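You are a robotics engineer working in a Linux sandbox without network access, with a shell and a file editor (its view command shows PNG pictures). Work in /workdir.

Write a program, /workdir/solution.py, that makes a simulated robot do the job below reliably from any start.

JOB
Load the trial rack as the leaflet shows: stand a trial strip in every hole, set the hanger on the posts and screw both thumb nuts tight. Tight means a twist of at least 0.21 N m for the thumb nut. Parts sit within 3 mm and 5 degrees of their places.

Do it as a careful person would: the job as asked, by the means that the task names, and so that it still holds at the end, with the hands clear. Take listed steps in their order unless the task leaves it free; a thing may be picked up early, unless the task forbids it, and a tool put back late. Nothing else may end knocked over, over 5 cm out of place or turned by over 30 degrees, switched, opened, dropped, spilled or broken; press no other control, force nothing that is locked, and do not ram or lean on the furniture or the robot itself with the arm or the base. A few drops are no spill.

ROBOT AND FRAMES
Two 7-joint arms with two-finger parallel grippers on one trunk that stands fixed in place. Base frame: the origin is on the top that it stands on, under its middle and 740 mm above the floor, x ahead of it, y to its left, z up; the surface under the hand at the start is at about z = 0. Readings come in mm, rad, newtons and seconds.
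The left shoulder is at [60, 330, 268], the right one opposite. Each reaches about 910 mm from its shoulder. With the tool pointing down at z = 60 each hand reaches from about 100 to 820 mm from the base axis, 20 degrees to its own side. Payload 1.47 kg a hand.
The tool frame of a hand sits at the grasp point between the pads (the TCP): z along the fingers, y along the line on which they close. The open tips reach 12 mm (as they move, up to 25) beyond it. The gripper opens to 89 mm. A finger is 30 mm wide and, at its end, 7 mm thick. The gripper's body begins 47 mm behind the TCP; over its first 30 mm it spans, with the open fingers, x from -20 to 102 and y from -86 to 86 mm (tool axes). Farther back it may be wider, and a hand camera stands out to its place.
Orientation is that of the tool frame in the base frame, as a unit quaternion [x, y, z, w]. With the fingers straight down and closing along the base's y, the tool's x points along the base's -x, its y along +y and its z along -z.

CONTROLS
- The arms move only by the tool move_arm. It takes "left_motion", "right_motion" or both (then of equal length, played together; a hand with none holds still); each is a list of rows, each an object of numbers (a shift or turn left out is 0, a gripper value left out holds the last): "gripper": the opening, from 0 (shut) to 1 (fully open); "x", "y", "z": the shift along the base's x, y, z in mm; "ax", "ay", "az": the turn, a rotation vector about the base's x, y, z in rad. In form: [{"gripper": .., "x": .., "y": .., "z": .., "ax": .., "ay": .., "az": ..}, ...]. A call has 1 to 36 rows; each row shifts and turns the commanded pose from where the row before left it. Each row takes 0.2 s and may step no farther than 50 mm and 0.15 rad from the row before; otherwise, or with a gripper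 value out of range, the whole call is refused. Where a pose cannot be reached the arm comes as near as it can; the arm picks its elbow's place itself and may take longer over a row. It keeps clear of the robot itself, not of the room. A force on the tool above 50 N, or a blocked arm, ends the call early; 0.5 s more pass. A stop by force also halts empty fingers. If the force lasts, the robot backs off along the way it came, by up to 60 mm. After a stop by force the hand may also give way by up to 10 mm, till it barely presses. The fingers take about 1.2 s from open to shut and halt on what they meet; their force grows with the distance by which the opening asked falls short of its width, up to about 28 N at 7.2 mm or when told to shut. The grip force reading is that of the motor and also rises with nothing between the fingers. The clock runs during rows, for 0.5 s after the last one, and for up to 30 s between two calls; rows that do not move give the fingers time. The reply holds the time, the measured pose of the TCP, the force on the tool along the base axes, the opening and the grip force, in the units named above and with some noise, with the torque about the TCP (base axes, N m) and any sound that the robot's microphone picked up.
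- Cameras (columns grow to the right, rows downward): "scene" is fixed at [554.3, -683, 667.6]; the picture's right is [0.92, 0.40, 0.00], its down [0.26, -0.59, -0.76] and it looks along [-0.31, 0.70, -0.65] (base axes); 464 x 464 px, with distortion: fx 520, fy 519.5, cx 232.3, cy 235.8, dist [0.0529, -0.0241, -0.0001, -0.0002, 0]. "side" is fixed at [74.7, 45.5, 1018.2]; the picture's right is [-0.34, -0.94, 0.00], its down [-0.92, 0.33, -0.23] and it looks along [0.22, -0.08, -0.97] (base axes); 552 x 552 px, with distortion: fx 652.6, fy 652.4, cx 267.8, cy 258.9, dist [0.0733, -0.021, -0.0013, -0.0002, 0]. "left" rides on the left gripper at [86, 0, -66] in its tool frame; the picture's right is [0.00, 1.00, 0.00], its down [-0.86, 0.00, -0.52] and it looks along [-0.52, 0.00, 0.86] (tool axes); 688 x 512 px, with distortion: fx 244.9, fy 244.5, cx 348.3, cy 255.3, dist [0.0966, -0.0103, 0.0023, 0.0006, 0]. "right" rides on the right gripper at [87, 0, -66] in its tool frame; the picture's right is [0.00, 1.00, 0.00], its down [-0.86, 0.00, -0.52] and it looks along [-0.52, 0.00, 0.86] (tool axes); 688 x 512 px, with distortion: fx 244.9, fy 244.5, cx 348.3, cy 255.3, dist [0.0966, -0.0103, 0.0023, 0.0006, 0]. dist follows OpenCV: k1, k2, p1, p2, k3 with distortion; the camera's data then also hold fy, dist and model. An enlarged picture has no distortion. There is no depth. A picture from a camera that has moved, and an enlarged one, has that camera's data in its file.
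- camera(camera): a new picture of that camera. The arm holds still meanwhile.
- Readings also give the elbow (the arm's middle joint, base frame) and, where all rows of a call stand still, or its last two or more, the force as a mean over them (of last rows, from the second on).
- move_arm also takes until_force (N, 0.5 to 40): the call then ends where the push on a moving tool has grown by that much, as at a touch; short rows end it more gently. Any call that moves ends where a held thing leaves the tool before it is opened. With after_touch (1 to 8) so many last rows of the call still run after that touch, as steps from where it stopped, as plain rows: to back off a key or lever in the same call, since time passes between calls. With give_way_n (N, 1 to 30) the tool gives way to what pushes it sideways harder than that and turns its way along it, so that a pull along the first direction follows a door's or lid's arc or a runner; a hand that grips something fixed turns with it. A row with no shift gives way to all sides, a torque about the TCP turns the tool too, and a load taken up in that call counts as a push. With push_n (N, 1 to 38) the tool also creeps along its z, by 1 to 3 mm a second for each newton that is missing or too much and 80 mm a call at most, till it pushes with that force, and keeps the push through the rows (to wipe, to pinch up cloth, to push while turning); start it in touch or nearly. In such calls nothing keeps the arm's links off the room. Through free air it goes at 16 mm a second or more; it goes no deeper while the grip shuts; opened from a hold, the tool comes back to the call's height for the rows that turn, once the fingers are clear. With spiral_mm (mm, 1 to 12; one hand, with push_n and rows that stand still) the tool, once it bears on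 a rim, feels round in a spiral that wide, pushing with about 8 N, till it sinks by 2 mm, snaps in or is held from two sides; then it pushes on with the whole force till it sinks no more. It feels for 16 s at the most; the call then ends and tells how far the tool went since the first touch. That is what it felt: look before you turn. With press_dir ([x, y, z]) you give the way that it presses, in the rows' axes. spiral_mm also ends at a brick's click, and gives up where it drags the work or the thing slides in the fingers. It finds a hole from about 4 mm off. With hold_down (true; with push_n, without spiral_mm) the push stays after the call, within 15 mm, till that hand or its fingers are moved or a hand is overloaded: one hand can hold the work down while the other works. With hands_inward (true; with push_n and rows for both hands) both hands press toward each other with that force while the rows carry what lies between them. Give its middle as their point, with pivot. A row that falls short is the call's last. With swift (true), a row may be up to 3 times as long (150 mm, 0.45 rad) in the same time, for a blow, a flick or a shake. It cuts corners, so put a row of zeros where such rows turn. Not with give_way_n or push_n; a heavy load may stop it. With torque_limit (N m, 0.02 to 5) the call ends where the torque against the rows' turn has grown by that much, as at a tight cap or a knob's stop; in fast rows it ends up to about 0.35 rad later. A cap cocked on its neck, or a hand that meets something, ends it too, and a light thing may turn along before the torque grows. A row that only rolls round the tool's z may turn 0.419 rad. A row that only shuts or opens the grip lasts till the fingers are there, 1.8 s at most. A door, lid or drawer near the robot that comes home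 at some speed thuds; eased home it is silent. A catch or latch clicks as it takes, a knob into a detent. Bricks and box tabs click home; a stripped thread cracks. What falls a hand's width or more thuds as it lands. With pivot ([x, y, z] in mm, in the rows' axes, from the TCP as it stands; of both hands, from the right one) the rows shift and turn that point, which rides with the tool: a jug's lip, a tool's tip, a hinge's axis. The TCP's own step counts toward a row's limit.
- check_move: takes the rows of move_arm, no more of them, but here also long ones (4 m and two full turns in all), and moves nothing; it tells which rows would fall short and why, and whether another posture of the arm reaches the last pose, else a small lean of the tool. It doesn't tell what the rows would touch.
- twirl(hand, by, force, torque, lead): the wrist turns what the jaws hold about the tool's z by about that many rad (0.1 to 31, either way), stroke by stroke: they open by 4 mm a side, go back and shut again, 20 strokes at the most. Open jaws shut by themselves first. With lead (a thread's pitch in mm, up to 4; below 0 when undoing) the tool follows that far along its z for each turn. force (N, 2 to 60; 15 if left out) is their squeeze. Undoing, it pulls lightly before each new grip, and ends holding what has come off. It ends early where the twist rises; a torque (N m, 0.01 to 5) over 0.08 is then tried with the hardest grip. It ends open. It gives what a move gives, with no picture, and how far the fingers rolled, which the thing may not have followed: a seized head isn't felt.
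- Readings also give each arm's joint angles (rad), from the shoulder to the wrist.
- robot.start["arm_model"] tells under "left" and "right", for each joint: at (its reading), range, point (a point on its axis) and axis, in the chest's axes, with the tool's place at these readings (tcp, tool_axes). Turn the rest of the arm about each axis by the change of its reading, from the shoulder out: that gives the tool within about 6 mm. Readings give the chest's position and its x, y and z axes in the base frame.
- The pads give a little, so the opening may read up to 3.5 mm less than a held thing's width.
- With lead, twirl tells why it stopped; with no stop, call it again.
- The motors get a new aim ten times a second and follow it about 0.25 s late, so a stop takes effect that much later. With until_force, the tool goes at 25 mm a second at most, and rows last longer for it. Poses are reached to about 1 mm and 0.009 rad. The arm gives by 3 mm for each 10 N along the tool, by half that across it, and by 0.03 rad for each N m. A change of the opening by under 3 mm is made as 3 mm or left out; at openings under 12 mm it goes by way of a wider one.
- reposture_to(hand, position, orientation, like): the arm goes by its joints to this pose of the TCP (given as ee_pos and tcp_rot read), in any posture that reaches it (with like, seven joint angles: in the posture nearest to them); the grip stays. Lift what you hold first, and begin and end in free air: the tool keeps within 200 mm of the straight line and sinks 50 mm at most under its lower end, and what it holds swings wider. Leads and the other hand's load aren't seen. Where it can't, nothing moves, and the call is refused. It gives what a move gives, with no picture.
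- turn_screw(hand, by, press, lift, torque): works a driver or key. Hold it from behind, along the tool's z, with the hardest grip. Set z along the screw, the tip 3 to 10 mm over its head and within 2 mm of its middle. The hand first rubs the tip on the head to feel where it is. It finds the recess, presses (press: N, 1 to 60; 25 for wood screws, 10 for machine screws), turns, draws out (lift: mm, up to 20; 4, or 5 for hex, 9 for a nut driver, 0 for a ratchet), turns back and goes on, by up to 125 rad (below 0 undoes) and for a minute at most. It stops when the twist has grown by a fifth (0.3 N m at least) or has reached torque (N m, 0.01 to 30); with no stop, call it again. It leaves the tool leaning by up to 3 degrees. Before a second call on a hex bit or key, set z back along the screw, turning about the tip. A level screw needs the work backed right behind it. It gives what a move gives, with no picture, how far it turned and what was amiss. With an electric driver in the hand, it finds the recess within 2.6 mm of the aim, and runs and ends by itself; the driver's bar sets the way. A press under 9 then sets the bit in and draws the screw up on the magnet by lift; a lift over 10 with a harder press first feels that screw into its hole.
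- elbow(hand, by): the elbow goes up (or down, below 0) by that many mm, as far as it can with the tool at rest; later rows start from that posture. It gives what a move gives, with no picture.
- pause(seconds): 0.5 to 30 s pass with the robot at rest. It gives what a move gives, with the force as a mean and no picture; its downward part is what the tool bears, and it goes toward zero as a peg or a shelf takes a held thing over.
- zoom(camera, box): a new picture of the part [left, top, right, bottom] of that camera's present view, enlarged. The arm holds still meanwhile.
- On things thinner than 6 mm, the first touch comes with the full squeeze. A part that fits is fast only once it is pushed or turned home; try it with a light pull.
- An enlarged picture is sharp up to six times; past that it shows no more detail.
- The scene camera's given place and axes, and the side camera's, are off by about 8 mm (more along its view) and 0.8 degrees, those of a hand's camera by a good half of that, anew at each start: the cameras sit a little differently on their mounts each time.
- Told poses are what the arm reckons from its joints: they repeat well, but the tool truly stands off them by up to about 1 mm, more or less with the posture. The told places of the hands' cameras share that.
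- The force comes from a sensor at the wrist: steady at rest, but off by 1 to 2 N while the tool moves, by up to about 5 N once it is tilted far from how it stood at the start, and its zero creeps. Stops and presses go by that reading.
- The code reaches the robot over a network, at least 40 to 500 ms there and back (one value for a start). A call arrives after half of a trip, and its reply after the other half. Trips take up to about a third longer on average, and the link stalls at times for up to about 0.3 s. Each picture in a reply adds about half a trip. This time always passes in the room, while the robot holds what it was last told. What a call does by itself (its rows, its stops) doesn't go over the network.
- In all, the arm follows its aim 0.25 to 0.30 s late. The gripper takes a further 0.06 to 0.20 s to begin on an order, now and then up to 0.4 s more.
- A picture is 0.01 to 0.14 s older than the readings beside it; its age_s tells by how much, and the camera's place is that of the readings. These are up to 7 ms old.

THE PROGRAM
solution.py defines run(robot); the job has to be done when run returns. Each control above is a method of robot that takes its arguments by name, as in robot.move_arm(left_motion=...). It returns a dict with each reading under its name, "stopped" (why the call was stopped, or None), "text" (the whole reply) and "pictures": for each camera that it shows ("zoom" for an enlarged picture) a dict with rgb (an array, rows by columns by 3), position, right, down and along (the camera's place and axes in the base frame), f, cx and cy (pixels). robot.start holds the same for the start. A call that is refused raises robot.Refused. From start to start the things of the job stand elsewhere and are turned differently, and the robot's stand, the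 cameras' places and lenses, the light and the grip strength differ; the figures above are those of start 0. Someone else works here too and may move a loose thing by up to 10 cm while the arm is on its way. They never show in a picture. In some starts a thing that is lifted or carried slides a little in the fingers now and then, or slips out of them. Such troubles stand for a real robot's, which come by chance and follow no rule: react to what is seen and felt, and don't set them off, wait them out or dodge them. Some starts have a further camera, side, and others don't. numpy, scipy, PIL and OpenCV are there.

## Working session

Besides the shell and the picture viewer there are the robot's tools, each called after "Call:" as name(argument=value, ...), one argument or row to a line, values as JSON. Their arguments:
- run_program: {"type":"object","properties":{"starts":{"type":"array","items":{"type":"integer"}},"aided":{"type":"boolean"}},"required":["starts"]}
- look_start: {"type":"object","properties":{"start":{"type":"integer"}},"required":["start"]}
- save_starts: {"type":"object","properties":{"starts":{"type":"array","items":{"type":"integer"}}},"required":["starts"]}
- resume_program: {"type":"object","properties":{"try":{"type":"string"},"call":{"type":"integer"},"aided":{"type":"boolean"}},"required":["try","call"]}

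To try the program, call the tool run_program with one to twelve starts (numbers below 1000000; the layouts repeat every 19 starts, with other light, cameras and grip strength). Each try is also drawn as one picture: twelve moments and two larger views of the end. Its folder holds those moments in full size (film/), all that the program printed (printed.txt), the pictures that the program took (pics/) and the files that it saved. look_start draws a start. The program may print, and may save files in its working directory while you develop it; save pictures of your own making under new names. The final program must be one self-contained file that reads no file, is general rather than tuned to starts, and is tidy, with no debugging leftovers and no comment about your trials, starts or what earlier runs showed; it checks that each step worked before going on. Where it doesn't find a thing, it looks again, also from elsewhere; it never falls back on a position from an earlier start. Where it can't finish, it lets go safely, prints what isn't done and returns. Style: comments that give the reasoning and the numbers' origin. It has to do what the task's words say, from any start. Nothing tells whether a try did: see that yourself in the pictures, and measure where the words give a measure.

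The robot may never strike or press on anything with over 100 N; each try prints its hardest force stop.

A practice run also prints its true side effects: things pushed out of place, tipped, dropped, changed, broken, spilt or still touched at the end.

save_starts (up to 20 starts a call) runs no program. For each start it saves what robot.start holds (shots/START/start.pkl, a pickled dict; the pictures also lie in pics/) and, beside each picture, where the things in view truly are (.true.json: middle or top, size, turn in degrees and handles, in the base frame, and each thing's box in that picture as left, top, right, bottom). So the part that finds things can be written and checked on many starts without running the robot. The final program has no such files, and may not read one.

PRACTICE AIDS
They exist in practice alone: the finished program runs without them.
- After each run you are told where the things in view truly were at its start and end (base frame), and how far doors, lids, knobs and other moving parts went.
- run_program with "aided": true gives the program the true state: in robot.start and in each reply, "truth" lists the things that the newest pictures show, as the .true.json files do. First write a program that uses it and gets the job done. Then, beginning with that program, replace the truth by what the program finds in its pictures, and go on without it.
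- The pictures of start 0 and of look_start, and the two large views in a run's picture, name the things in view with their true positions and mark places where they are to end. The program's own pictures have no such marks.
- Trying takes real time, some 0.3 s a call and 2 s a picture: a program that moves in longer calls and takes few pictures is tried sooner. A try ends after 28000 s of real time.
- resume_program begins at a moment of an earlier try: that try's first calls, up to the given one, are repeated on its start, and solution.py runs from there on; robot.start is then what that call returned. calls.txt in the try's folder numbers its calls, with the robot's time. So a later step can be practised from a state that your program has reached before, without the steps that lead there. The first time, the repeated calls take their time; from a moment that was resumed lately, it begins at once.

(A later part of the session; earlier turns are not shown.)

Call:
run_program(
  starts=[38,39,41,47,49,51,54,55],
  aided=true,
)

```text
start 38: the program ran to its end; ended at 1285 s after 872 calls; force stops 0; side effects: trial nut is still touched; picture: runs/020_start38/film.png
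truly, at the start (base frame, mm): trial strip middle [250.0, 213.0, 14.0], turned -92.0 degrees; trial strip middle [282.0, 211.0, 14.0], turned -90.0 degrees; trial strip middle [316.0, 212.0, 14.0], turned -89.0 degrees; trial strip middle [350.0, 218.0, 14.0], turned -85.0 degrees; trial strip middle [384.0, 217.0, 14.0], turned -87.0 degrees; trial strip middle [423.0, 209.0, 14.0], turned -86.0 degrees; trial strip middle [452.0, 220.0, 14.0], turned -85.0 degrees; trial strip middle [264.0, -260.0, 14.0], turned -90.0 degrees; trial strip middle [299.0, -258.0, 14.0], turned -93.0 degrees; trial strip middle [333.0, -255.0, 14.0], turned -89.0 degrees; trial strip middle [368.0, -255.0, 14.0], turned -97.0 degrees; trial strip middle [401.0, -253.0, 14.0], turned -95.0 degrees; trial strip middle [454.0, -253.0, 14.0], turned -87.0 degrees; rack hanger middle [124.0, -46.0, 66.0], turned 77.0 degrees; thumb nut middle [217.0, -35.0, 7.0], turned 67.0 degrees; thumb nut middle [572.0, -225.0, 7.0], turned -130.0 degrees
truly, at the end (base frame, mm): trial strip middle [344.0, -85.0, 60.0], turned 174.0 degrees; trial strip middle [344.0, -63.0, 60.0], turned 174.0 degrees; trial strip middle [343.0, -41.0, 60.0], turned 174.0 degrees; trial strip middle [344.0, -19.0, 60.0], turned 174.0 degrees; trial strip middle [344.0, 3.0, 60.0], turned 174.0 degrees; trial strip middle [345.0, 25.0, 60.0], turned 174.0 degrees; trial strip middle [345.0, 47.0, 60.0], turned 174.0 degrees; trial strip middle [367.0, 35.0, 60.0], turned -6.0 degrees; trial strip middle [366.0, 14.0, 60.0], turned -6.0 degrees; trial strip middle [366.0, -8.0, 60.0], turned -6.0 degrees; trial strip middle [366.0, -30.0, 60.0], turned -6.0 degrees; trial strip middle [365.0, -52.0, 60.0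], turned -6.0 degrees; trial strip middle [365.0, -75.0, 60.0], turned -6.0 degrees; rack hanger middle [356.0, -20.0, 178.0], turned -90.0 degrees; thumb nut middle [356.0, 74.0, 122.0], turned -174.0 degrees; thumb nut middle [290.0, -420.0, 310.0], turned 112.0 degrees
[394] Trying again: the strip's end did not show clearly.
[871] Not done: the nut did not go into place
real 2098 s

start 39: the program ran to its end; ended at 148 s after 91 calls; force stops 0; side effects: trial strip is still touched; picture: runs/020_start39/film.png
truly, at the start (base frame, mm): trial strip middle [198.0, 214.0, 14.0], turned -91.0 degrees; trial strip middle [232.0, 211.0, 14.0], turned -90.0 degrees; trial strip middle [266.0, 212.0, 14.0], turned -89.0 degrees; trial strip middle [300.0, 218.0, 14.0], turned -85.0 degrees; trial strip middle [342.0, 217.0, 14.0], turned -86.0 degrees; trial strip middle [368.0, 211.0, 14.0], turned -89.0 degrees; trial strip middle [402.0, 220.0, 14.0], turned -85.0 degrees; trial strip middle [220.0, -259.0, 14.0], turned -90.0 degrees; trial strip middle [249.0, -258.0, 14.0], turned -93.0 degrees; trial strip middle [283.0, -255.0, 14.0], turned -89.0 degrees; trial strip middle [317.0, -253.0, 14.0], turned -95.0 degrees; trial strip middle [351.0, -253.0, 14.0], turned -95.0 degrees; trial strip middle [385.0, -253.0, 14.0], turned -90.0 degrees; rack hanger middle [169.0, -38.0, 66.0], turned -88.0 degrees; thumb nut middle [148.0, 144.0, 7.0], turned 66.0 degrees; thumb nut middle [109.0, -233.0, 7.0], turned 107.0 degrees
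truly, at the end (base frame, mm): trial strip middle [198.0, 214.0, 14.0], turned -91.0 degrees; trial strip middle [232.0, 211.0, 14.0], turned -90.0 degrees; trial strip middle [266.0, 212.0, 14.0], turned -89.0 degrees; trial strip middle [300.0, 218.0, 14.0], turned -85.0 degrees; trial strip middle [342.0, 217.0, 14.0], turned -86.0 degrees; trial strip middle [368.0, 211.0, 14.0], turned -89.0 degrees; trial strip middle [402.0, 220.0, 14.0], turned -85.0 degrees; trial strip middle [220.0, -259.0, 14.0], turned -90.0 degrees; trial strip middle [249.0, -258.0, 14.0], turned -93.0 degrees; trial strip middle [283.0, -255.0, 14.0], turned -89.0 degrees; trial strip middle [317.0, -253.0, 14.0], turned -95.0 degrees; trial strip middle [351.0, -253.0, 14.0], turned -95.0 degrees; trial strip middle [290.0, 418.0, 279.0], turned -110.0 degrees; rack hanger middle [169.0, -38.0, 66.0], turned -88.0 degrees; thumb nut middle [148.0, 144.0, 7.0], turned 66.0 degrees; thumb nut middle [109.0, -233.0, 7.0], turned 107.0 degrees
[75] Trying again: the strip's end did not show clearly.
[78] Trying again: the strip's end did not show clearly.
[81] Trying again: the strip's end did not show clearly.
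[84] Trying again: the strip's end did not show clearly.
[87] Trying again: the strip's end did not show clearly.
[90] Trying again: the strip's end did not show clearly.
[90] Not done: it failed again and again
real 193 s

start 41: the program ran to its end; ended at 1308 s after 847 calls; force stops 0; side effects: trial nut is still touched; picture: runs/020_start41/film.png
truly, at the start (base frame, mm): trial strip middle [248.0, 264.0, 14.0], turned -91.0 degrees; trial strip middle [289.0, 259.0, 14.0], turned -98.0 degrees; trial strip middle [316.0, 262.0, 14.0], turned -89.0 degrees; trial strip middle [344.0, 265.0, 14.0], turned -84.0 degrees; trial strip middle [384.0, 267.0, 14.0], turned -87.0 degrees; trial strip middle [423.0, 260.0, 14.0], turned -94.0 degrees; trial strip middle [452.0, 270.0, 14.0], turned -85.0 degrees; trial strip middle [265.0, -208.0, 14.0], turned -93.0 degrees; trial strip middle [299.0, -208.0, 14.0], turned -93.0 degrees; trial strip middle [333.0, -205.0, 14.0], turned -89.0 degrees; trial strip middle [362.0, -204.0, 14.0], turned -99.0 degrees; trial strip middle [401.0, -203.0, 14.0], turned -95.0 degrees; trial strip middle [435.0, -203.0, 14.0], turned -90.0 degrees; rack hanger middle [188.0, -34.0, 66.0], turned -140.0 degrees; thumb nut middle [474.0, 5.0, 7.0], turned 77.0 degrees; thumb nut middle [194.0, 128.0, 7.0], turned 123.0 degrees
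truly, at the end (base frame, mm): trial strip middle [343.0, -35.0, 60.0], turned 152.0 degrees; trial strip middle [343.0, -13.0, 60.0], turned 153.0 degrees; trial strip middle [343.0, 10.0, 60.0], turned 152.0 degrees; trial strip middle [343.0, 30.0, 60.0], turned 151.0 degrees; trial strip middle [343.0, 53.0, 60.0], turned 152.0 degrees; trial strip middle [343.0, 75.0, 60.0], turned 151.0 degrees; trial strip middle [343.0, 96.0, 60.0], turned 150.0 degrees; trial strip middle [365.0, 86.0, 60.0], turned -29.0 degrees; trial strip middle [366.0, 64.0, 60.0], turned -30.0 degrees; trial strip middle [365.0, 43.0, 60.0], turned -32.0 degrees; trial strip middle [364.0, 20.0, 60.0], turned -29.0 degrees; trial strip middle [365.0, -3.0, 60.0], turned -29.0 degrees; trial strip middle [364.0, -24.0, 60.0], turned -89.0 degrees; rack hanger middle [355.0, 32.0, 178.0], turned -90.0 degrees; thumb nut middle [354.0, 124.0, 122.0], turned -153.0 degrees; thumb nut middle [290.0, 421.0, 309.0], turned -87.0 degrees
[846] Not done: the nut did not go into place
real 2076 s

start 47: the program ran to its end; ended at 1365 s after 783 calls; force stops 1, the hardest at 50 N; side effects: none; picture: runs/020_start47/film.png
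truly, at the start (base frame, mm): trial strip middle [248.0, 214.0, 14.0], turned -91.0 degrees; trial strip middle [278.0, 210.0, 14.0], turned -96.0 degrees; trial strip middle [317.0, 216.0, 14.0], turned -92.0 degrees; trial strip middle [350.0, 218.0, 14.0], turned -85.0 degrees; trial strip middle [392.0, 216.0, 14.0], turned -83.0 degrees; trial strip middle [418.0, 211.0, 14.0], turned -89.0 degrees; trial strip middle [452.0, 220.0, 14.0], turned -85.0 degrees; trial strip middle [252.0, -261.0, 14.0], turned -90.0 degrees; trial strip middle [299.0, -258.0, 14.0], turned -93.0 degrees; trial strip middle [333.0, -255.0, 14.0], turned -89.0 degrees; trial strip middle [367.0, -253.0, 14.0], turned -95.0 degrees; trial strip middle [401.0, -253.0, 14.0], turned -95.0 degrees; trial strip middle [435.0, -253.0, 14.0], turned -90.0 degrees; rack hanger middle [113.0, -135.0, 66.0], turned -162.0 degrees; thumb nut middle [599.0, 234.0, 7.0], turned 142.0 degrees; thumb nut middle [460.0, -119.0, 7.0], turned 26.0 degrees
truly, at the end (base frame, mm): trial strip middle [344.0, -86.0, 60.0], turned -83.0 degrees; trial strip middle [344.0, -65.0, 60.0], turned -83.0 degrees; trial strip middle [344.0, -43.0, 60.0], turned -83.0 degrees; trial strip middle [344.0, -20.0, 60.0], turned -82.0 degrees; trial strip middle [345.0, 2.0, 60.0], turned -82.0 degrees; trial strip middle [344.0, 24.0, 60.0], turned -83.0 degrees; trial strip middle [345.0, 46.0, 60.0], turned -82.0 degrees; trial strip middle [367.0, 34.0, 60.0], turned 100.0 degrees; trial strip middle [367.0, 12.0, 60.0], turned 100.0 degrees; trial strip middle [367.0, -10.0, 60.0], turned 100.0 degrees; trial strip middle [366.0, -31.0, 60.0], turned 101.0 degrees; trial strip middle [366.0, -54.0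, 60.0], turned 101.0 degrees; trial strip middle [366.0, -76.0, 60.0], turned 101.0 degrees; rack hanger middle [356.0, -22.0, 178.0], turned -90.0 degrees; thumb nut middle [355.0, -114.0, 122.0], turned -172.0 degrees; thumb nut middle [356.0, 72.0, 122.0], turned 178.0 degrees
[110] Trying again: the strip's end did not show clearly.
[691] Trying again: the left arm was stopped on its way.
[703] Trying again: the hand met something above the nut.
real 2098 s

start 49: the program ran to its end; ended at 1012 s after 712 calls; force stops 0; side effects: trial nut is still touched; picture: runs/020_start49/film.png
truly, at the start (base frame, mm): trial strip middle [198.0, 214.0, 14.0], turned -91.0 degrees; trial strip middle [232.0, 211.0, 14.0], turned -90.0 degrees; trial strip middle [266.0, 212.0, 14.0], turned -89.0 degrees; trial strip middle [300.0, 218.0, 14.0], turned -85.0 degrees; trial strip middle [334.0, 217.0, 14.0], turned -87.0 degrees; trial strip middle [368.0, 211.0, 14.0], turned -89.0 degrees; trial strip middle [402.0, 220.0, 14.0], turned -85.0 degrees; trial strip middle [215.0, -258.0, 14.0], turned -93.0 degrees; trial strip middle [256.0, -255.0, 14.0], turned -94.0 degrees; trial strip middle [283.0, -255.0, 14.0], turned -89.0 degrees; trial strip middle [311.0, -255.0, 14.0], turned -92.0 degrees; trial strip middle [351.0, -253.0, 14.0], turned -95.0 degrees; trial strip middle [400.0, -256.0, 14.0], turned -87.0 degrees; rack hanger middle [158.0, 11.0, 66.0], turned -93.0 degrees; thumb nut middle [129.0, 209.0, 7.0], turned 160.0 degrees; thumb nut middle [40.0, -147.0, 7.0], turned 57.0 degrees
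truly, at the end (base frame, mm): trial strip middle [295.0, -86.0, 60.0], turned -178.0 degrees; trial strip middle [294.0, -63.0, 60.0], turned 88.0 degrees; trial strip middle [294.0, -43.0, 60.0], turned 107.0 degrees; trial strip middle [294.0, -20.0, 60.0], turned 107.0 degrees; trial strip middle [293.0, 2.0, 60.0], turned 107.0 degrees; trial strip middle [294.0, 24.0, 60.0], turned 107.0 degrees; trial strip middle [294.0, 46.0, 60.0], turned 107.0 degrees; trial strip middle [316.0, 36.0, 60.0], turned -71.0 degrees; trial strip middle [315.0, 13.0, 60.0], turned -73.0 degrees; trial strip middle [316.0, -9.0, 60.0], turned -73.0 degrees; trial strip middle [317.0, -30.0, 60.0], turned 179.0 degrees; trial strip middle [316.0, -52.0, 60.0], turned -91.0 degrees; trial strip middle [316.0, -76.0, 60.0], turned -72.0 degrees; rack hanger middle [305.0, -21.0, 178.0], turned -90.0 degrees; thumb nut middle [290.0, 419.0, 302.0], turned -68.0 degrees; thumb nut middle [40.0, -147.0, 7.0], turned 57.0 degrees
[696] Trying again: the nut did not show clearly in the hand.
[699] Trying again: the nut did not show clearly in the hand.
[702] Trying again: the nut did not show clearly in the hand.
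[705] Trying again: the nut did not show clearly in the hand.
[708] Trying again: the nut did not show clearly in the hand.
[711] Trying again: the nut did not show clearly in the hand.
[711] Not done: it failed again and again
real 1398 s

start 51: the program ran to its end; ended at 488 s after 319 calls; force stops 0; side effects: trial strip is still touched; picture: runs/020_start51/film.png
truly, at the start (base frame, mm): trial strip middle [198.0, 114.0, 14.0], turned -91.0 degrees; trial strip middle [232.0, 111.0, 14.0], turned -90.0 degrees; trial strip middle [266.0, 112.0, 14.0], turned -89.0 degrees; trial strip middle [300.0, 118.0, 14.0], turned -85.0 degrees; trial strip middle [335.0, 117.0, 14.0], turned -89.0 degrees; trial strip middle [368.0, 111.0, 14.0], turned -89.0 degrees; trial strip middle [402.0, 120.0, 14.0], turned -85.0 degrees; trial strip middle [215.0, -358.0, 14.0], turned -93.0 degrees; trial strip middle [249.0, -358.0, 14.0], turned -93.0 degrees; trial strip middle [287.0, -353.0, 14.0], turned -89.0 degrees; trial strip middle [317.0, -353.0, 14.0], turned -95.0 degrees; trial strip middle [351.0, -353.0, 14.0], turned -95.0 degrees; trial strip middle [385.0, -353.0, 14.0], turned -90.0 degrees; rack hanger middle [131.0, -179.0, 66.0], turned -95.0 degrees; thumb nut middle [169.0, 10.0, 7.0], turned 76.0 degrees; thumb nut middle [392.0, -218.0, 7.0], turned -73.0 degrees
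truly, at the end (base frame, mm): trial strip middle [198.0, 114.0, 14.0], turned -91.0 degrees; trial strip middle [232.0, 111.0, 14.0], turned -90.0 degrees; trial strip middle [266.0, 112.0, 14.0], turned -89.0 degrees; trial strip middle [300.0, 118.0, 14.0], turned -85.0 degrees; trial strip middle [335.0, 117.0, 14.0], turned -89.0 degrees; trial strip middle [368.0, 111.0, 14.0], turned -89.0 degrees; trial strip middle [290.0, 422.0, 313.0], turned -90.0 degrees; trial strip middle [316.0, -65.0, 60.0], turned -90.0 degrees; trial strip middle [317.0, -88.0, 60.0], turned 180.0 degrees; trial strip middle [315.0, -109.0, 60.0], turned 180.0 degrees; trial strip middle [316.0, -133.0, 60.0], turned 92.0 degrees; trial strip middle [316.0, -153.0, 60.0], turned 180.0 degrees; trial strip middle [316.0, -177.0, 60.0], turned 89.0 degrees; rack hanger middle [131.0, -179.0, 66.0], turned -95.0 degrees; thumb nut middle [169.0, 10.0, 7.0], turned 76.0 degrees; thumb nut middle [392.0, -218.0, 7.0], turned -73.0 degrees
[75] Trying again: the strip's end did not show clearly.
[308] Trying again: the left arm was stopped on its way.
[310] Trying again: the left arm was stopped on its way.
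[312] Trying again: the left arm was stopped on its way.
[314] Trying again: the left arm was stopped on its way.
[316] Trying again: the left arm was stopped on its way.
[318] Trying again: the left arm was stopped on its way.
[318] Not done: it failed again and again
real 599 s

start 54: the program ran to its end; ended at 492 s after 295 calls; force stops 0; side effects: trial strip is still touched; pressed on fan with the arm or base; picture: runs/020_start54/film.png
truly, at the start (base frame, mm): trial strip middle [147.0, 113.0, 14.0], turned -91.0 degrees; trial strip middle [182.0, 111.0, 14.0], turned -90.0 degrees; trial strip middle [216.0, 112.0, 14.0], turned -89.0 degrees; trial strip middle [250.0, 118.0, 14.0], turned -85.0 degrees; trial strip middle [284.0, 117.0, 14.0], turned -87.0 degrees; trial strip middle [318.0, 111.0, 14.0], turned -89.0 degrees; trial strip middle [352.0, 120.0, 14.0], turned -85.0 degrees; trial strip middle [170.0, -359.0, 14.0], turned -92.0 degrees; trial strip middle [199.0, -358.0, 14.0], turned -93.0 degrees; trial strip middle [238.0, -355.0, 14.0], turned -84.0 degrees; trial strip middle [267.0, -353.0, 14.0], turned -95.0 degrees; trial strip middle [301.0, -353.0, 14.0], turned -95.0 degrees; trial strip middle [355.0, -353.0, 14.0], turned -83.0 degrees; rack hanger middle [140.0, -55.0, 66.0], turned -90.0 degrees; thumb nut middle [69.0, -217.0, 7.0], turned 76.0 degrees; thumb nut middle [377.0, -177.0, 7.0], turned -99.0 degrees
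truly, at the end (base frame, mm): trial strip middle [147.0, 113.0, 14.0], turned -91.0 degrees; trial strip middle [182.0, 111.0, 14.0], turned -90.0 degrees; trial strip middle [216.0, 112.0, 14.0], turned -89.0 degrees; trial strip middle [250.0, 118.0, 14.0], turned -85.0 degrees; trial strip middle [284.0, 117.0, 14.0], turned -87.0 degrees; trial strip middle [318.0, 111.0, 14.0], turned -89.0 degrees; trial strip middle [329.0, 192.0, 200.0], turned 19.0 degrees; trial strip middle [170.0, -359.0, 14.0], turned -92.0 degrees; trial strip middle [266.0, -88.0, 60.0], turned 71.0 degrees; trial strip middle [266.0, -110.0, 60.0], turned 175.0 degrees; trial strip middle [266.0, -132.0, 60.0], turned 175.0 degrees; trial strip middle [266.0, -154.0, 60.0], turned 175.0 degrees; trial strip middle [265.0, -175.0, 60.0], turned 175.0 degrees; rack hanger middle [140.0, -55.0, 66.0], turned -90.0 degrees; thumb nut middle [69.0, -217.0, 7.0], turned 76.0 degrees; thumb nut middle [377.0, -177.0, 7.0], turned -99.0 degrees
[289] Trying again: the left arm was stopped on its way.
[290] Trying again: the left arm was stopped on its way.
[291] Trying again: the left arm was stopped on its way.
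[292] Trying again: the left arm was stopped on its way.
[293] Trying again: the left arm was stopped on its way.
[294] Trying again: the left arm was stopped on its way.
[294] Not done: it failed again and again
[295] Traceback (most recent call last):
  File "solution.py", line 998, in run
    try: (globals().get('test') or _run)(Proxy(robot))
         ~~~~~~~~~~~~~~~~~~~~~~~~~~~~~~~^^^^^^^^^^^^^^
  File "solution.py", line 943, in run
    job.park(arm)
    ~~~~~~~~^^^^^
  File "solution.py", line 516, in park
    self.travel(arm, home)
    ~~~~~~~~~~~^^^^^^^^^^^
  File "solution.py", line 511, in travel
    arm.move(*self.route(arm, goal), opening=opening)
    ~~~~~~~~^^^^^^^^^^^^^^^^^^^^^^^^^^^^^^^^^^^^^^^^^
  File "solution.py", line 404, in move
    raise Retry(f"the {self.name} arm was stopped on its way")
<run_path>.Retry: the left arm was stopped on its way

real 557 s

start 55: the program ran to its end; ended at 1542 s after 960 calls; force stops 0; side effects: trial nut is still touched; picture: runs/020_start55/film.png
truly, at the start (base frame, mm): trial strip middle [198.0, 164.0, 14.0], turned -91.0 degrees; trial strip middle [232.0, 161.0, 14.0], turned -90.0 degrees; trial strip middle [266.0, 162.0, 14.0], turned -89.0 degrees; trial strip middle [300.0, 168.0, 14.0], turned -85.0 degrees; trial strip middle [334.0, 167.0, 14.0], turned -87.0 degrees; trial strip middle [368.0, 161.0, 14.0], turned -89.0 degrees; trial strip middle [402.0, 170.0, 14.0], turned -85.0 degrees; trial strip middle [215.0, -308.0, 14.0], turned -93.0 degrees; trial strip middle [249.0, -308.0, 14.0], turned -93.0 degrees; trial strip middle [276.0, -306.0, 14.0], turned -95.0 degrees; trial strip middle [317.0, -303.0, 14.0], turned -95.0 degrees; trial strip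 middle [351.0, -303.0, 14.0], turned -95.0 degrees; trial strip middle [385.0, -303.0, 14.0], turned -90.0 degrees; rack hanger middle [176.0, -61.0, 66.0], turned 89.0 degrees; thumb nut middle [407.0, 34.0, 7.0], turned -97.0 degrees; thumb nut middle [68.0, -180.0, 7.0], turned -90.0 degrees
truly, at the end (base frame, mm): trial strip middle [198.0, 164.0, 14.0], turned -91.0 degrees; trial strip middle [293.0, -136.0, 60.0], turned -115.0 degrees; trial strip middle [293.0, -114.0, 60.0], turned -106.0 degrees; trial strip middle [293.0, -92.0, 60.0], turned -108.0 degrees; trial strip middle [293.0, -69.0, 60.0], turned 90.0 degrees; trial strip middle [293.0, -49.0, 60.0], turned -92.0 degrees; trial strip middle [293.0, -26.0, 60.0], turned -103.0 degrees; trial strip middle [294.0, -5.0, 60.0], turned 75.0 degrees; trial strip middle [315.0, -15.0, 60.0], turned 76.0 degrees; trial strip middle [315.0, -37.0, 60.0], turned 75.0 degrees; trial strip middle [316.0, -59.0, 60.0], turned 70.0 degrees; trial strip middle [315.0, -103.0, 60.0], turned 76.0 degrees; trial strip middle [315.0, -124.0, 60.0], turned 69.0 degrees; rack hanger middle [304.0, -70.0, 178.0], turned -90.0 degrees; thumb nut middle [304.0, 23.0, 122.0], turned 10.0 degrees; thumb nut middle [70.0, -202.0, 7.0], turned -131.0 degrees
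[134] Trying again: the strip was not gripped squarely.
[728] Trying again: the hand met something above the nut.
[773] Trying again: the hand met something above the nut.
[818] Trying again: the hand met something above the nut.
[863] Trying again: the hand met something above the nut.
[909] Trying again: the hand met something above the nut.
[955] Trying again: the hand met something above the nut.
[958] Not done: it failed again and again
real 2225 s
```

```bash
cd /workdir; ls; wc -l src/*.py; cat src/core.py src/vis.py
```

```text
a1.py
a2.py
a3.py
a4.py
a5.py
a6.py
base.py
c0left.npy
cal0.pkl
geo.py
kin.py
mont.py
obs5.pkl
pics
runs
shots
show.sh
solution.py
src
start0
v
z.sh
  141 src/arm.py
    6 src/b1.py
   41 src/b2.py
   11 src/b3.py
   36 src/b4.py
   13 src/b5.py
   15 src/b6.py
  108 src/core.py
   57 src/dev.py
   18 src/ds.py
    4 src/ed.py
  488 src/job.py
   54 src/shp.py
   41 src/t1.py
   12 src/t2.py
   17 src/t3.py
  152 src/vis.py
 1214 total
from collections import namedtuple
from dataclasses import dataclass

import cv2
import numpy as np
from scipy.optimize import least_squares
from scipy.spatial.transform import Rotation as Rot

UP = np.array([0.0, 0.0, 1.0])
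FULL_OPENING = 88.8
TIP = 25.0            # nearly shut fingertips reach this far beyond the TCP
UPRIGHT = (0.0, 0.0)  # no lean


class Retry(Exception):
    """A step went wrong in a way that a fresh attempt may mend."""


class GiveUp(Exception):
    """The job cannot be finished."""


def wrap(degrees):
    return (degrees + 180.0) % 360.0 - 180.0


def heading(vector):
    return float(np.degrees(np.arctan2(vector[1], vector[0])))


def about_z(degrees):
    return Rot.from_euler("z", degrees, degrees=True)


def apart(a, b):
    """Distance seen from above."""
    return float(np.hypot(a[0] - b[0], a[1] - b[1]))


class Pose:
    """A rigid frame; calling it maps points of that frame to the parent frame."""

    def __init__(self, at, rot=Rot.identity()):
        self.at = np.array(at, float)
        self.rot = rot
        self.axes = rot.as_matrix().T

    def __call__(self, points):
        return np.asarray(points, float) @ self.axes + self.at

    def __mul__(self, other):
        return Pose(self(other.at), self.rot * other.rot)

    def local(self, points):
        return (np.asarray(points, float) - self.at) @ self.axes.T

    def inverse(self):
        return Pose(self.local([0, 0, 0]), self.rot.inv())

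    def moved(self, shift):
        return Pose(self.at + shift, self.rot)

    def at_height(self, z):
        return Pose([self.at[0], self.at[1], z], self.rot)

    @property
    def yaw(self):
        return heading(self.axes[0])


FINGERS_DOWN = Rot.from_quat([1, 0, 0, 0])  # camera side toward +x


def tool_pose(at, facing, lean=UPRIGHT):
    """Fingers down, camera side toward the heading `facing`, then leaned by a level
    rotation vector (degrees)."""
    return Pose(at, Rot.from_rotvec([*lean, 0], degrees=True) * about_z(facing) * FINGERS_DOWN)


def facing_and_lean(pose):
    """The inverse of tool_pose."""
    axis = np.cross(-UP, pose.axes[2])
    sine = np.linalg.norm(axis)
    lean = axis * np.arctan2(sine, -pose.axes[2, 2]) / max(sine, 1e-9)
    return heading(Rot.from_rotvec(-lean).apply(pose.axes[0])), np.degrees(lean[:2])


class View:
    """An enlarged (so undistorted) picture with its camera's corrected pose."""

    def __init__(self, picture, mount):
        self.rgb = cv2.GaussianBlur(picture["rgb"].astype(np.float32), (0, 0), 0.7)
        self.lens = np.array([[picture["f"], 0, picture["cx"]],
                              [0, picture["f"], picture["cy"]], [0, 0, 1]])
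        self.told = camera_pose(picture)
        self.pose = self.told * mount

    def sample(self, tint, points):
        """The tint at a 2-D array of points in space; NaN outside the picture."""
        rays = self.pose.local(points) @ self.lens.T
        pixels = rays[..., :2] / np.maximum(rays[..., 2:], 1.0)
        return cv2.remap(tint(self.rgb), pixels.astype(np.float32), None, cv2.INTER_LINEAR,
                         borderValue=np.nan)


def camera_pose(picture):
    axes = np.array([picture["right"], picture["down"], picture["along"]])
    return Pose(picture["position"], Rot.from_matrix(axes.T))


# Tints are differences of log colour: a camera's gain and cast only add a constant to them,
# so a part's contrast with what lies round it is the same in any light, glare included.
def purple(rgb):
    return np.log(rgb + 8) @ np.float32([0.5, -1, 0.5])


def blue(rgb):
    return np.log(rgb + 8) @ np.float32([0, -1, 1])


def yellow(rgb):
    return np.log(rgb + 8) @ np.float32([0.5, 0.5, -1])


def colour(rgb):
    return rgb / np.median(rgb[::4, ::4])


def dark(rgb):
    return -colour(rgb).mean(axis=2)


def ring(radius, count):
    angles = np.arange(count) * 2 * np.pi / count
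    return radius * np.c_[np.cos(angles), np.sin(angles), np.zeros(count)]


def circle(centre, radius, count, sense=1):
    """Outline samples: rows of a point and the direction in which the tint falls there."""
    return np.c_[centre + ring(radius, count), ring(sense, count)]


def two_sides(axis, half, positions, sense=1):
    """Outline samples of the two straight edges at +-half on that axis."""
    out, along = np.eye(3)[axis], np.eye(3)[1 - axis]
    return np.array([np.r_[side * half * out + position * along, side * sense * out]
                     for side in (1, -1) for position in positions])


def nudge(values):
    return Pose(values[:3], Rot.from_rotvec(values[3:], degrees=True))


@dataclass(eq=False)
class Shape:
    """A flat face of a part, in a frame at its middle with z out of the face."""

    name: str
    outline: np.ndarray
    reaches: tuple           # how far the successive rounds of a fit look for an edge
    slack: tuple = (0, 0)    # how far the outline is slid about before those rounds
    thickness: float = 0.0
    tint: object = None
    probes: list = ()        # pairs of patches: the first has more of the tint than the second,
    contrast: float = 0.0    # by this much at least
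    patch: tuple = (3, 3)
    turns: tuple = (0,)      # at which the probes are tried
    grain: float = 1.0       # step of that search

    def spot(self, view, plane, radius):
        """Rough poses of the face in that plane, within `radius` of its origin; the clearest
        first."""
        image = self.tint(view.rgb)
        blank = float(np.median(image))
        probes = np.round(np.array(self.probes)[..., :2] / self.grain).astype(int)
        margin, half = np.abs(probes).max(), int(radius / self.grain)
        size = 2 * (half + margin) + 1
        found = []
        for turn in self.turns:
            frame = plane * Pose([0, 0, 0], about_z(turn))
            seen = view.pose.inverse() * frame
            corner = seen(np.array([1, 1, 0]) * -(half + margin) * self.grain)
            above = cv2.warpPerspective(
                image, view.lens @ np.c_[seen.axes[:2].T * self.grain, corner], (size, size),
                flags=cv2.INTER_LINEAR | cv2.WARP_INVERSE_MAP, borderValue=blank)
            above = cv2.blur(above, [int(side / self.grain) // 2 * 2 + 1 for side in self.patch])
            patches = [[above[margin + y:size - margin + y, margin + x:size - margin + x]
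                        for x, y in pair] for pair in probes]
            contrasts = np.array([inside - outside for inside, outside in patches])
            score = (contrasts.min(0) > self.contrast) / np.mean(contrasts.clip(0.01) ** -2, axis=0)
            peaks = (score > 0) & (score == cv2.dilate(score, np.ones((9, 9))))
            for row, column in np.argwhere(peaks):
                at = frame(np.array([column - half, row - half, 0]) * self.grain)
                found.append((score[row, column], Pose(at, frame.rot)))
        extent = np.abs(self.outline[:, :2]).max(0) + 3
        poses = []
        for _, pose in sorted(found, key=lambda item: -item[0]):
            if all((np.abs(other.local(pose.at)[:2]) > extent).any() for other in poses):
                poses.append(pose)
        return [pose for pose in poses if np.linalg.norm(pose.at - plane.at) <= radius]

    def edges(self, view, pose, reach):
        """The outline points that have an edge within reach, each with the normal (camera
        axes) of the plane of sight through that edge. Far from the edge, only the tint tells
        it from others; close to it, the plain step in colour is sharper."""
        outline, falls = self.outline[:, :3].copy(), pose.rot.apply(self.outline[:, 3:])
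        if reach > 1:  # a side that faces the camera has the tint too
            outline[np.sum(falls * (view.pose.at - pose(outline)), axis=1) > 0, 2] = -self.thickness
        points = pose(outline)
        offsets = np.arange(-10 * reach - 12, 10 * reach + 13) / 10
        profiles = view.sample(self.tint if reach > 1 else colour,
                               points[:, None] + offsets[:, None] * falls[:, None])
        windows = np.lib.stride_tricks.sliding_window_view(profiles, 25, axis=1)
        drops = np.nan_to_num(windows[..., :12].mean(-1) - windows[..., 13:].mean(-1))
        if drops.ndim == 3:
            drops = np.linalg.norm(drops, axis=2)
        best, drop = drops.argmax(1), drops.max(1)
        clear = ((drop > max(0.03, 0.25 * np.quantile(drop, 0.8)))
                 & (best > 0) & (best < drops.shape[1] - 1))
        sights = points + offsets[best + 12, None] * falls - view.pose.at
        normals = np.cross(sights, np.cross(falls, pose.axes[2])) @ view.pose.axes.T
        normals /= np.linalg.norm(normals, axis=1, keepdims=True)
        return outline[clear], normals[clear]

    def slide(self, view, pose):
        """The pose, shifted in its plane to where the outline meets the most steps in colour."""
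        grid = np.meshgrid(*(np.arange(-slack, slack + 0.1, 0.5) for slack in self.slack), 0)
        shifts = np.stack(grid, axis=-1).reshape(-1, 1, 3)
        points, falls = shifts + self.outline[:, :3], 0.7 * self.outline[:, 3:]
        steps = view.sample(colour, pose(points + falls)) - view.sample(colour, pose(points - falls))
        scores = np.nansum(np.sqrt(np.linalg.norm(steps, axis=2)), axis=1)
        return pose * Pose(shifts[scores.argmax(), 0])

    def fit(self, view, guess, doubt):
        """The pose that brings the outline onto its edges, and the share of the outline that
        then lies within 0.6 mm of one. `doubt` tells how far off the guess may be, along (mm)
        and about (degrees) its own axes."""
        def pose(step):
            return guess * nudge((scaled + step) * doubt)

        def residuals(step):
            misses = edge_misses(view.pose, pose(step), edges)
            return np.r_[soften(misses, reach / 4), 0.3 * (scaled + step)]

        guess, scaled = self.slide(view, guess), np.zeros(6)
        for reach in self.reaches:
            edges = self.edges(view, pose(0), reach)
            scaled = scaled + least_squares(residuals, np.zeros(6)).x
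        close = np.abs(edge_misses(view.pose, pose(0), edges)) < 0.6
        return pose(0), close.sum() / len(self.outline)


def edge_misses(camera, pose, edges):
    points, normals = edges
    return np.sum(camera.local(pose(points)) * normals, axis=1)


def soften(misses, scale):
    """Residuals whose squares give Cauchy's loss, so that stray edges count for little."""
    return np.sign(misses) * scale * np.sqrt(np.log1p((misses / scale) ** 2))
```

```bash
cd /workdir; cat src/shp.py src/arm.py
```

```text
# Sizes in mm, measured in pictures of the kit and by touch. The rack's frame lies in the middle
# of its top plate, with x toward the row of six holes, which the leaflet fills first.
PLATE_Z = 60.0
HOLES = np.array([[11, 22 * (i - 2.5), 0] for i in range(6)]
                 + [[-11, 22 * (3 - i), 0] for i in range(7)])
SHOULDER_Z, STUD_Z, POST_Y = 112.0, 130.0, 93.0
STRIP_DEPTH = 45.0  # a seated strip reaches this far below the top plate
HOOK_HEIGHT = 129.0  # above the hanger's plate

# The least contrasts are about a third to a half of what the parts show.
RACK = Shape(
    "rack", np.vstack([circle(hole, 3.2, 16) for hole in HOLES]), (2, 1, 1),
    tint=dark, contrast=0.12, turns=np.arange(-30, 30, 1.5),
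    probes=[(hole, hole + [0, y, 0]) for hole in HOLES for y in (-11, 11)])
STRIP = Shape(
    "strip", np.vstack([two_sides(1, 2.5, np.arange(-40, 41, 4)),
                        two_sides(0, 45, np.linspace(-1.2, 1.2, 7))]), (6, 3, 2),
    thickness=2, tint=purple, contrast=0.035, patch=(21, 3), turns=np.arange(0, 180, 3),
    probes=[((x, 0), (x, y)) for x in (-34, -11, 11, 34) for y in (-7, 7)]
    + [((34, 0), (57, 0)), ((-34, 0), (-57, 0))])
HANGER = Shape(
    "hanger", np.vstack([two_sides(1, 24, np.arange(-100, 101, 8)),
                         two_sides(0, 105, np.arange(-20, 21, 4)),
                         circle([POST_Y, 0, 0], 3.75, 16, -1),
                         circle([-POST_Y, 0, 0], 3.75, 16, -1)]), (6, 2, 1, 1),
    thickness=3, tint=blue, contrast=0.05, patch=(30, 10), turns=np.arange(0, 180, 3), grain=2,
    probes=[((x, y), outside) for x in (-87, 87) for y in (-16, 16)
            for outside in ((x, 2 * y), (1.4 * x, y))])
NUT = Shape(
    "nut", np.vstack([circle(0, 13.8, 36), circle(0, 3.2, 16, -1)]), (1, 1), slack=(7, 7),
    tint=yellow, contrast=0.35, patch=(5, 5), probes=list(zip(ring(10, 8), ring(22, 8))))
# A hanging strip, in a frame at the middle of the 18 mm that the pads hold.
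HANGING = Shape(
    "strip", np.vstack([two_sides(1, 2.5, np.arange(60, 80, 2)),
                        [[81, y, 0, 1, 0, 0] for y in np.linspace(-1.2, 1.2, 10)]]), (1, 1),
    slack=(25, 4))


def calibrate(views, racks):
    """The camera's offset on its mount, and the rack's pose, that explain all the views."""
    edges = [RACK.edges(view, rack, 1) for view, rack in zip(views, racks)]

    def unpack(x):
        return nudge(x[:6]), Pose([x[6], x[7], PLATE_Z], about_z(x[8]))

    def misses(x):
        mount, rack = unpack(x)
        parts = [soften(edge_misses(view.told * mount, rack, found), 1.0)
                 for view, found in zip(views, edges)]
        return np.concatenate(parts + [x[:3] / 2, x[3:6] * 5])

    return unpack(least_squares(misses, np.r_[np.zeros(6), racks[0].at[:2], racks[0].yaw]).x)


class Arm:
    """One arm with its gripper and camera. Every move starts from the measured pose,
    which cancels the arm's slowly varying offset from its commanded pose."""

    def __init__(self, robot, name, readings):
        self.robot, self.name, self.readings = robot, name, readings
        self.side = 1 if name == "left" else -1
        model = robot.start["arm_model"][name]
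        self.shoulder = np.array([*model["point"][0][:2], 0.0])
        self.roll_sense = np.sign(-np.dot(model["axis"][6], model["tool_axes"][2]))
        self.lens = robot.start["pictures"][name]
        self.camera_in_tool = self.pose.inverse() * camera_pose(self.lens)
        self.mount = Pose([0, 0, 0])  # the camera's true pose in its told frame
        self.rack = None              # the rack's pose as this arm reckons it
        self.held = None              # the held part's pose in the tool frame
        self.shape = None             # what it is

    def read(self, what):
        return self.readings[f"{self.name}_{what}"]

    @property
    def pose(self):
        return Pose(self.read("ee_pos"), Rot.from_quat(self.read("tcp_rot")))

    @property
    def roll(self):
        """The last joint's angle: about 0 with the camera facing away from the shoulder."""
        return self.roll_sense * np.degrees(self.read("joint angles")[6])

    def bearing(self, point):
        return heading(np.asarray(point) - self.shoulder)

    def plan(self, goals, step=40.0, turn=0.14):
        """Rows through the goal poses. The hand goes round the shoulder rather than past it,
        and rolls the way that avoids the wrist's stop, where the camera faces the shoulder."""
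        def coordinates(pose, near):
            facing, lean = facing_and_lean(pose)
            return np.r_[self.bearing(pose.at), apart(pose.at, self.shoulder), pose.at[2],
                         near + wrap(facing - near), lean]

        def steps(begin, end, count):
            poses = [tool_pose(self.shoulder + about_z(c[0]).apply([c[1], 0, c[2]]), c[3], c[4:])
                     for c in np.linspace(begin, end, count + 1)]
            return np.array([np.r_[b.at - a.at, (b.rot * a.rot.inv()).as_rotvec()]
                             for a, b in zip(poses, poses[1:])])

        rows, here = [], coordinates(self.pose, self.bearing(self.pose.at) + self.roll)
        for goal in goals:
            there = coordinates(goal, self.bearing(goal.at))
            tenths = np.linalg.norm(steps(here, there, 10).reshape(-1, 2, 3), axis=2)
            count = int(10 * np.max(tenths / [step, turn])) + 1
            rows += [dict(zip(("x", "y", "z", "ax", "ay", "az"), row.tolist()))
                     for row in steps(here, there, count)]
            here = there
        return rows

    def can_reach(self, *goals):
        rows = self.plan(goals, 100.0, 0.5)
        return "fall short" not in self.robot.check_move(**{f"{self.name}_motion": rows})["text"]

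    def play(self, rows, **options):
        """Runs rows and tells whether they were stopped."""
        for first in range(0, len(rows), 36):
            motion = {f"{self.name}_motion": rows[first:first + 36]}
            self.readings.update(self.robot.move_arm(**motion, **options))
            stopped = self.readings["stopped"]
            if stopped and self.held:
                self.rest()
            self.check_hold()
            if stopped:
                return True
        return False

    def rest(self):
        self.readings.update(self.robot.pause(seconds=0.5))
        self.check_hold()

    def check_hold(self):
        if self.held and self.read("opening") < 1.0:
            self.held = None
            raise Retry(f"the part slipped out of the {self.name} hand")

    def move(self, *goals, opening=None):
        rows = self.plan(goals)
        if opening is not None:
            rows[0]["gripper"] = opening / FULL_OPENING
        if self.play(rows):
            raise Retry(f"the {self.name} arm was stopped on its way")

    def feel(self, goal):
        """Moves along the fingers to the goal or to a touch; returns by how much it fell short."""
        touched = self.play(self.plan([goal], step=5.0), until_force=5.0)
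        return -goal.local(self.pose.at)[2] if touched else 0.0

    def sink(self, z, step):
        """Lowers the TCP gently to that height; tells whether a touch came first."""
        count = max(1, int(np.ceil((self.pose.at[2] - z) / step)))
        return self.play([{"z": -step}] * count, until_force=3.0)

    def settle(self, point, place):
        """Brings a point of the tool over the place, sinking 1 mm with each correction to keep
        the joints' slack on one side. The arm takes its aims in whole millimetres and half
        degrees, so a step or two of lean makes up what a shift cannot."""
        leans = np.radians([[0], [0.5], [-0.5], [1], [-1]])
        for _ in range(3):
            self.rest()
            miss = (place - self.pose(point))[:2]
            if np.abs(miss).max() < 0.3:
                break
            shifts = miss - leans * point[2]
            best = np.argmin(np.abs(shifts - shifts.round()).clip(0.2) + np.abs(leans), axis=0)
            (x, y), (lean_x, lean_y) = shifts[best, [0, 1]].round(), leans[best, 0]
            self.play([{"x": x, "y": y, "z": -1.0, "ax": lean_y, "ay": -lean_x}])

    def grip(self, opening):
        """Opens to that width, or shuts for 0; returns the width that the fingers come to."""
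        self.held = None
        self.play([{"gripper": opening / FULL_OPENING}])
        return self.read("opening")

    def turn(self, degrees, pace, **options):
        """Rolls the upright hand, counter-clockwise from above, by `pace` rad a row."""
        count = int(abs(np.radians(degrees)) / pace) + 1
        return self.play([{"az": float(np.radians(degrees)) / count}] * count, **options)

    def look(self, point=None, radius=None):
        """A picture enlarged to a ball of that radius round the point, or the whole view."""
        self.rest()
        size = np.array(self.lens["rgb"].shape[1::-1], float)
        middle, half = size / 2, size / 2
        if point is not None:
            local = (self.pose * self.camera_in_tool * self.mount).local(point)
            slope = local[:2] / local[2]
            bulge = 1 + self.lens["dist"][0] * slope @ slope
            half = half * np.clip(self.lens["f"] * radius / local[2] / half[1], 1 / 6, 1)
            middle = np.array([self.lens["cx"], self.lens["cy"]]) + self.lens["f"] * bulge * slope
            middle = np.clip(middle, half, size - half)
        box = np.round(np.r_[middle - half, middle + half]).astype(int).tolist()
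        return View(self.robot.zoom(camera=self.name, box=box)["pictures"]["zoom"], self.mount)
```

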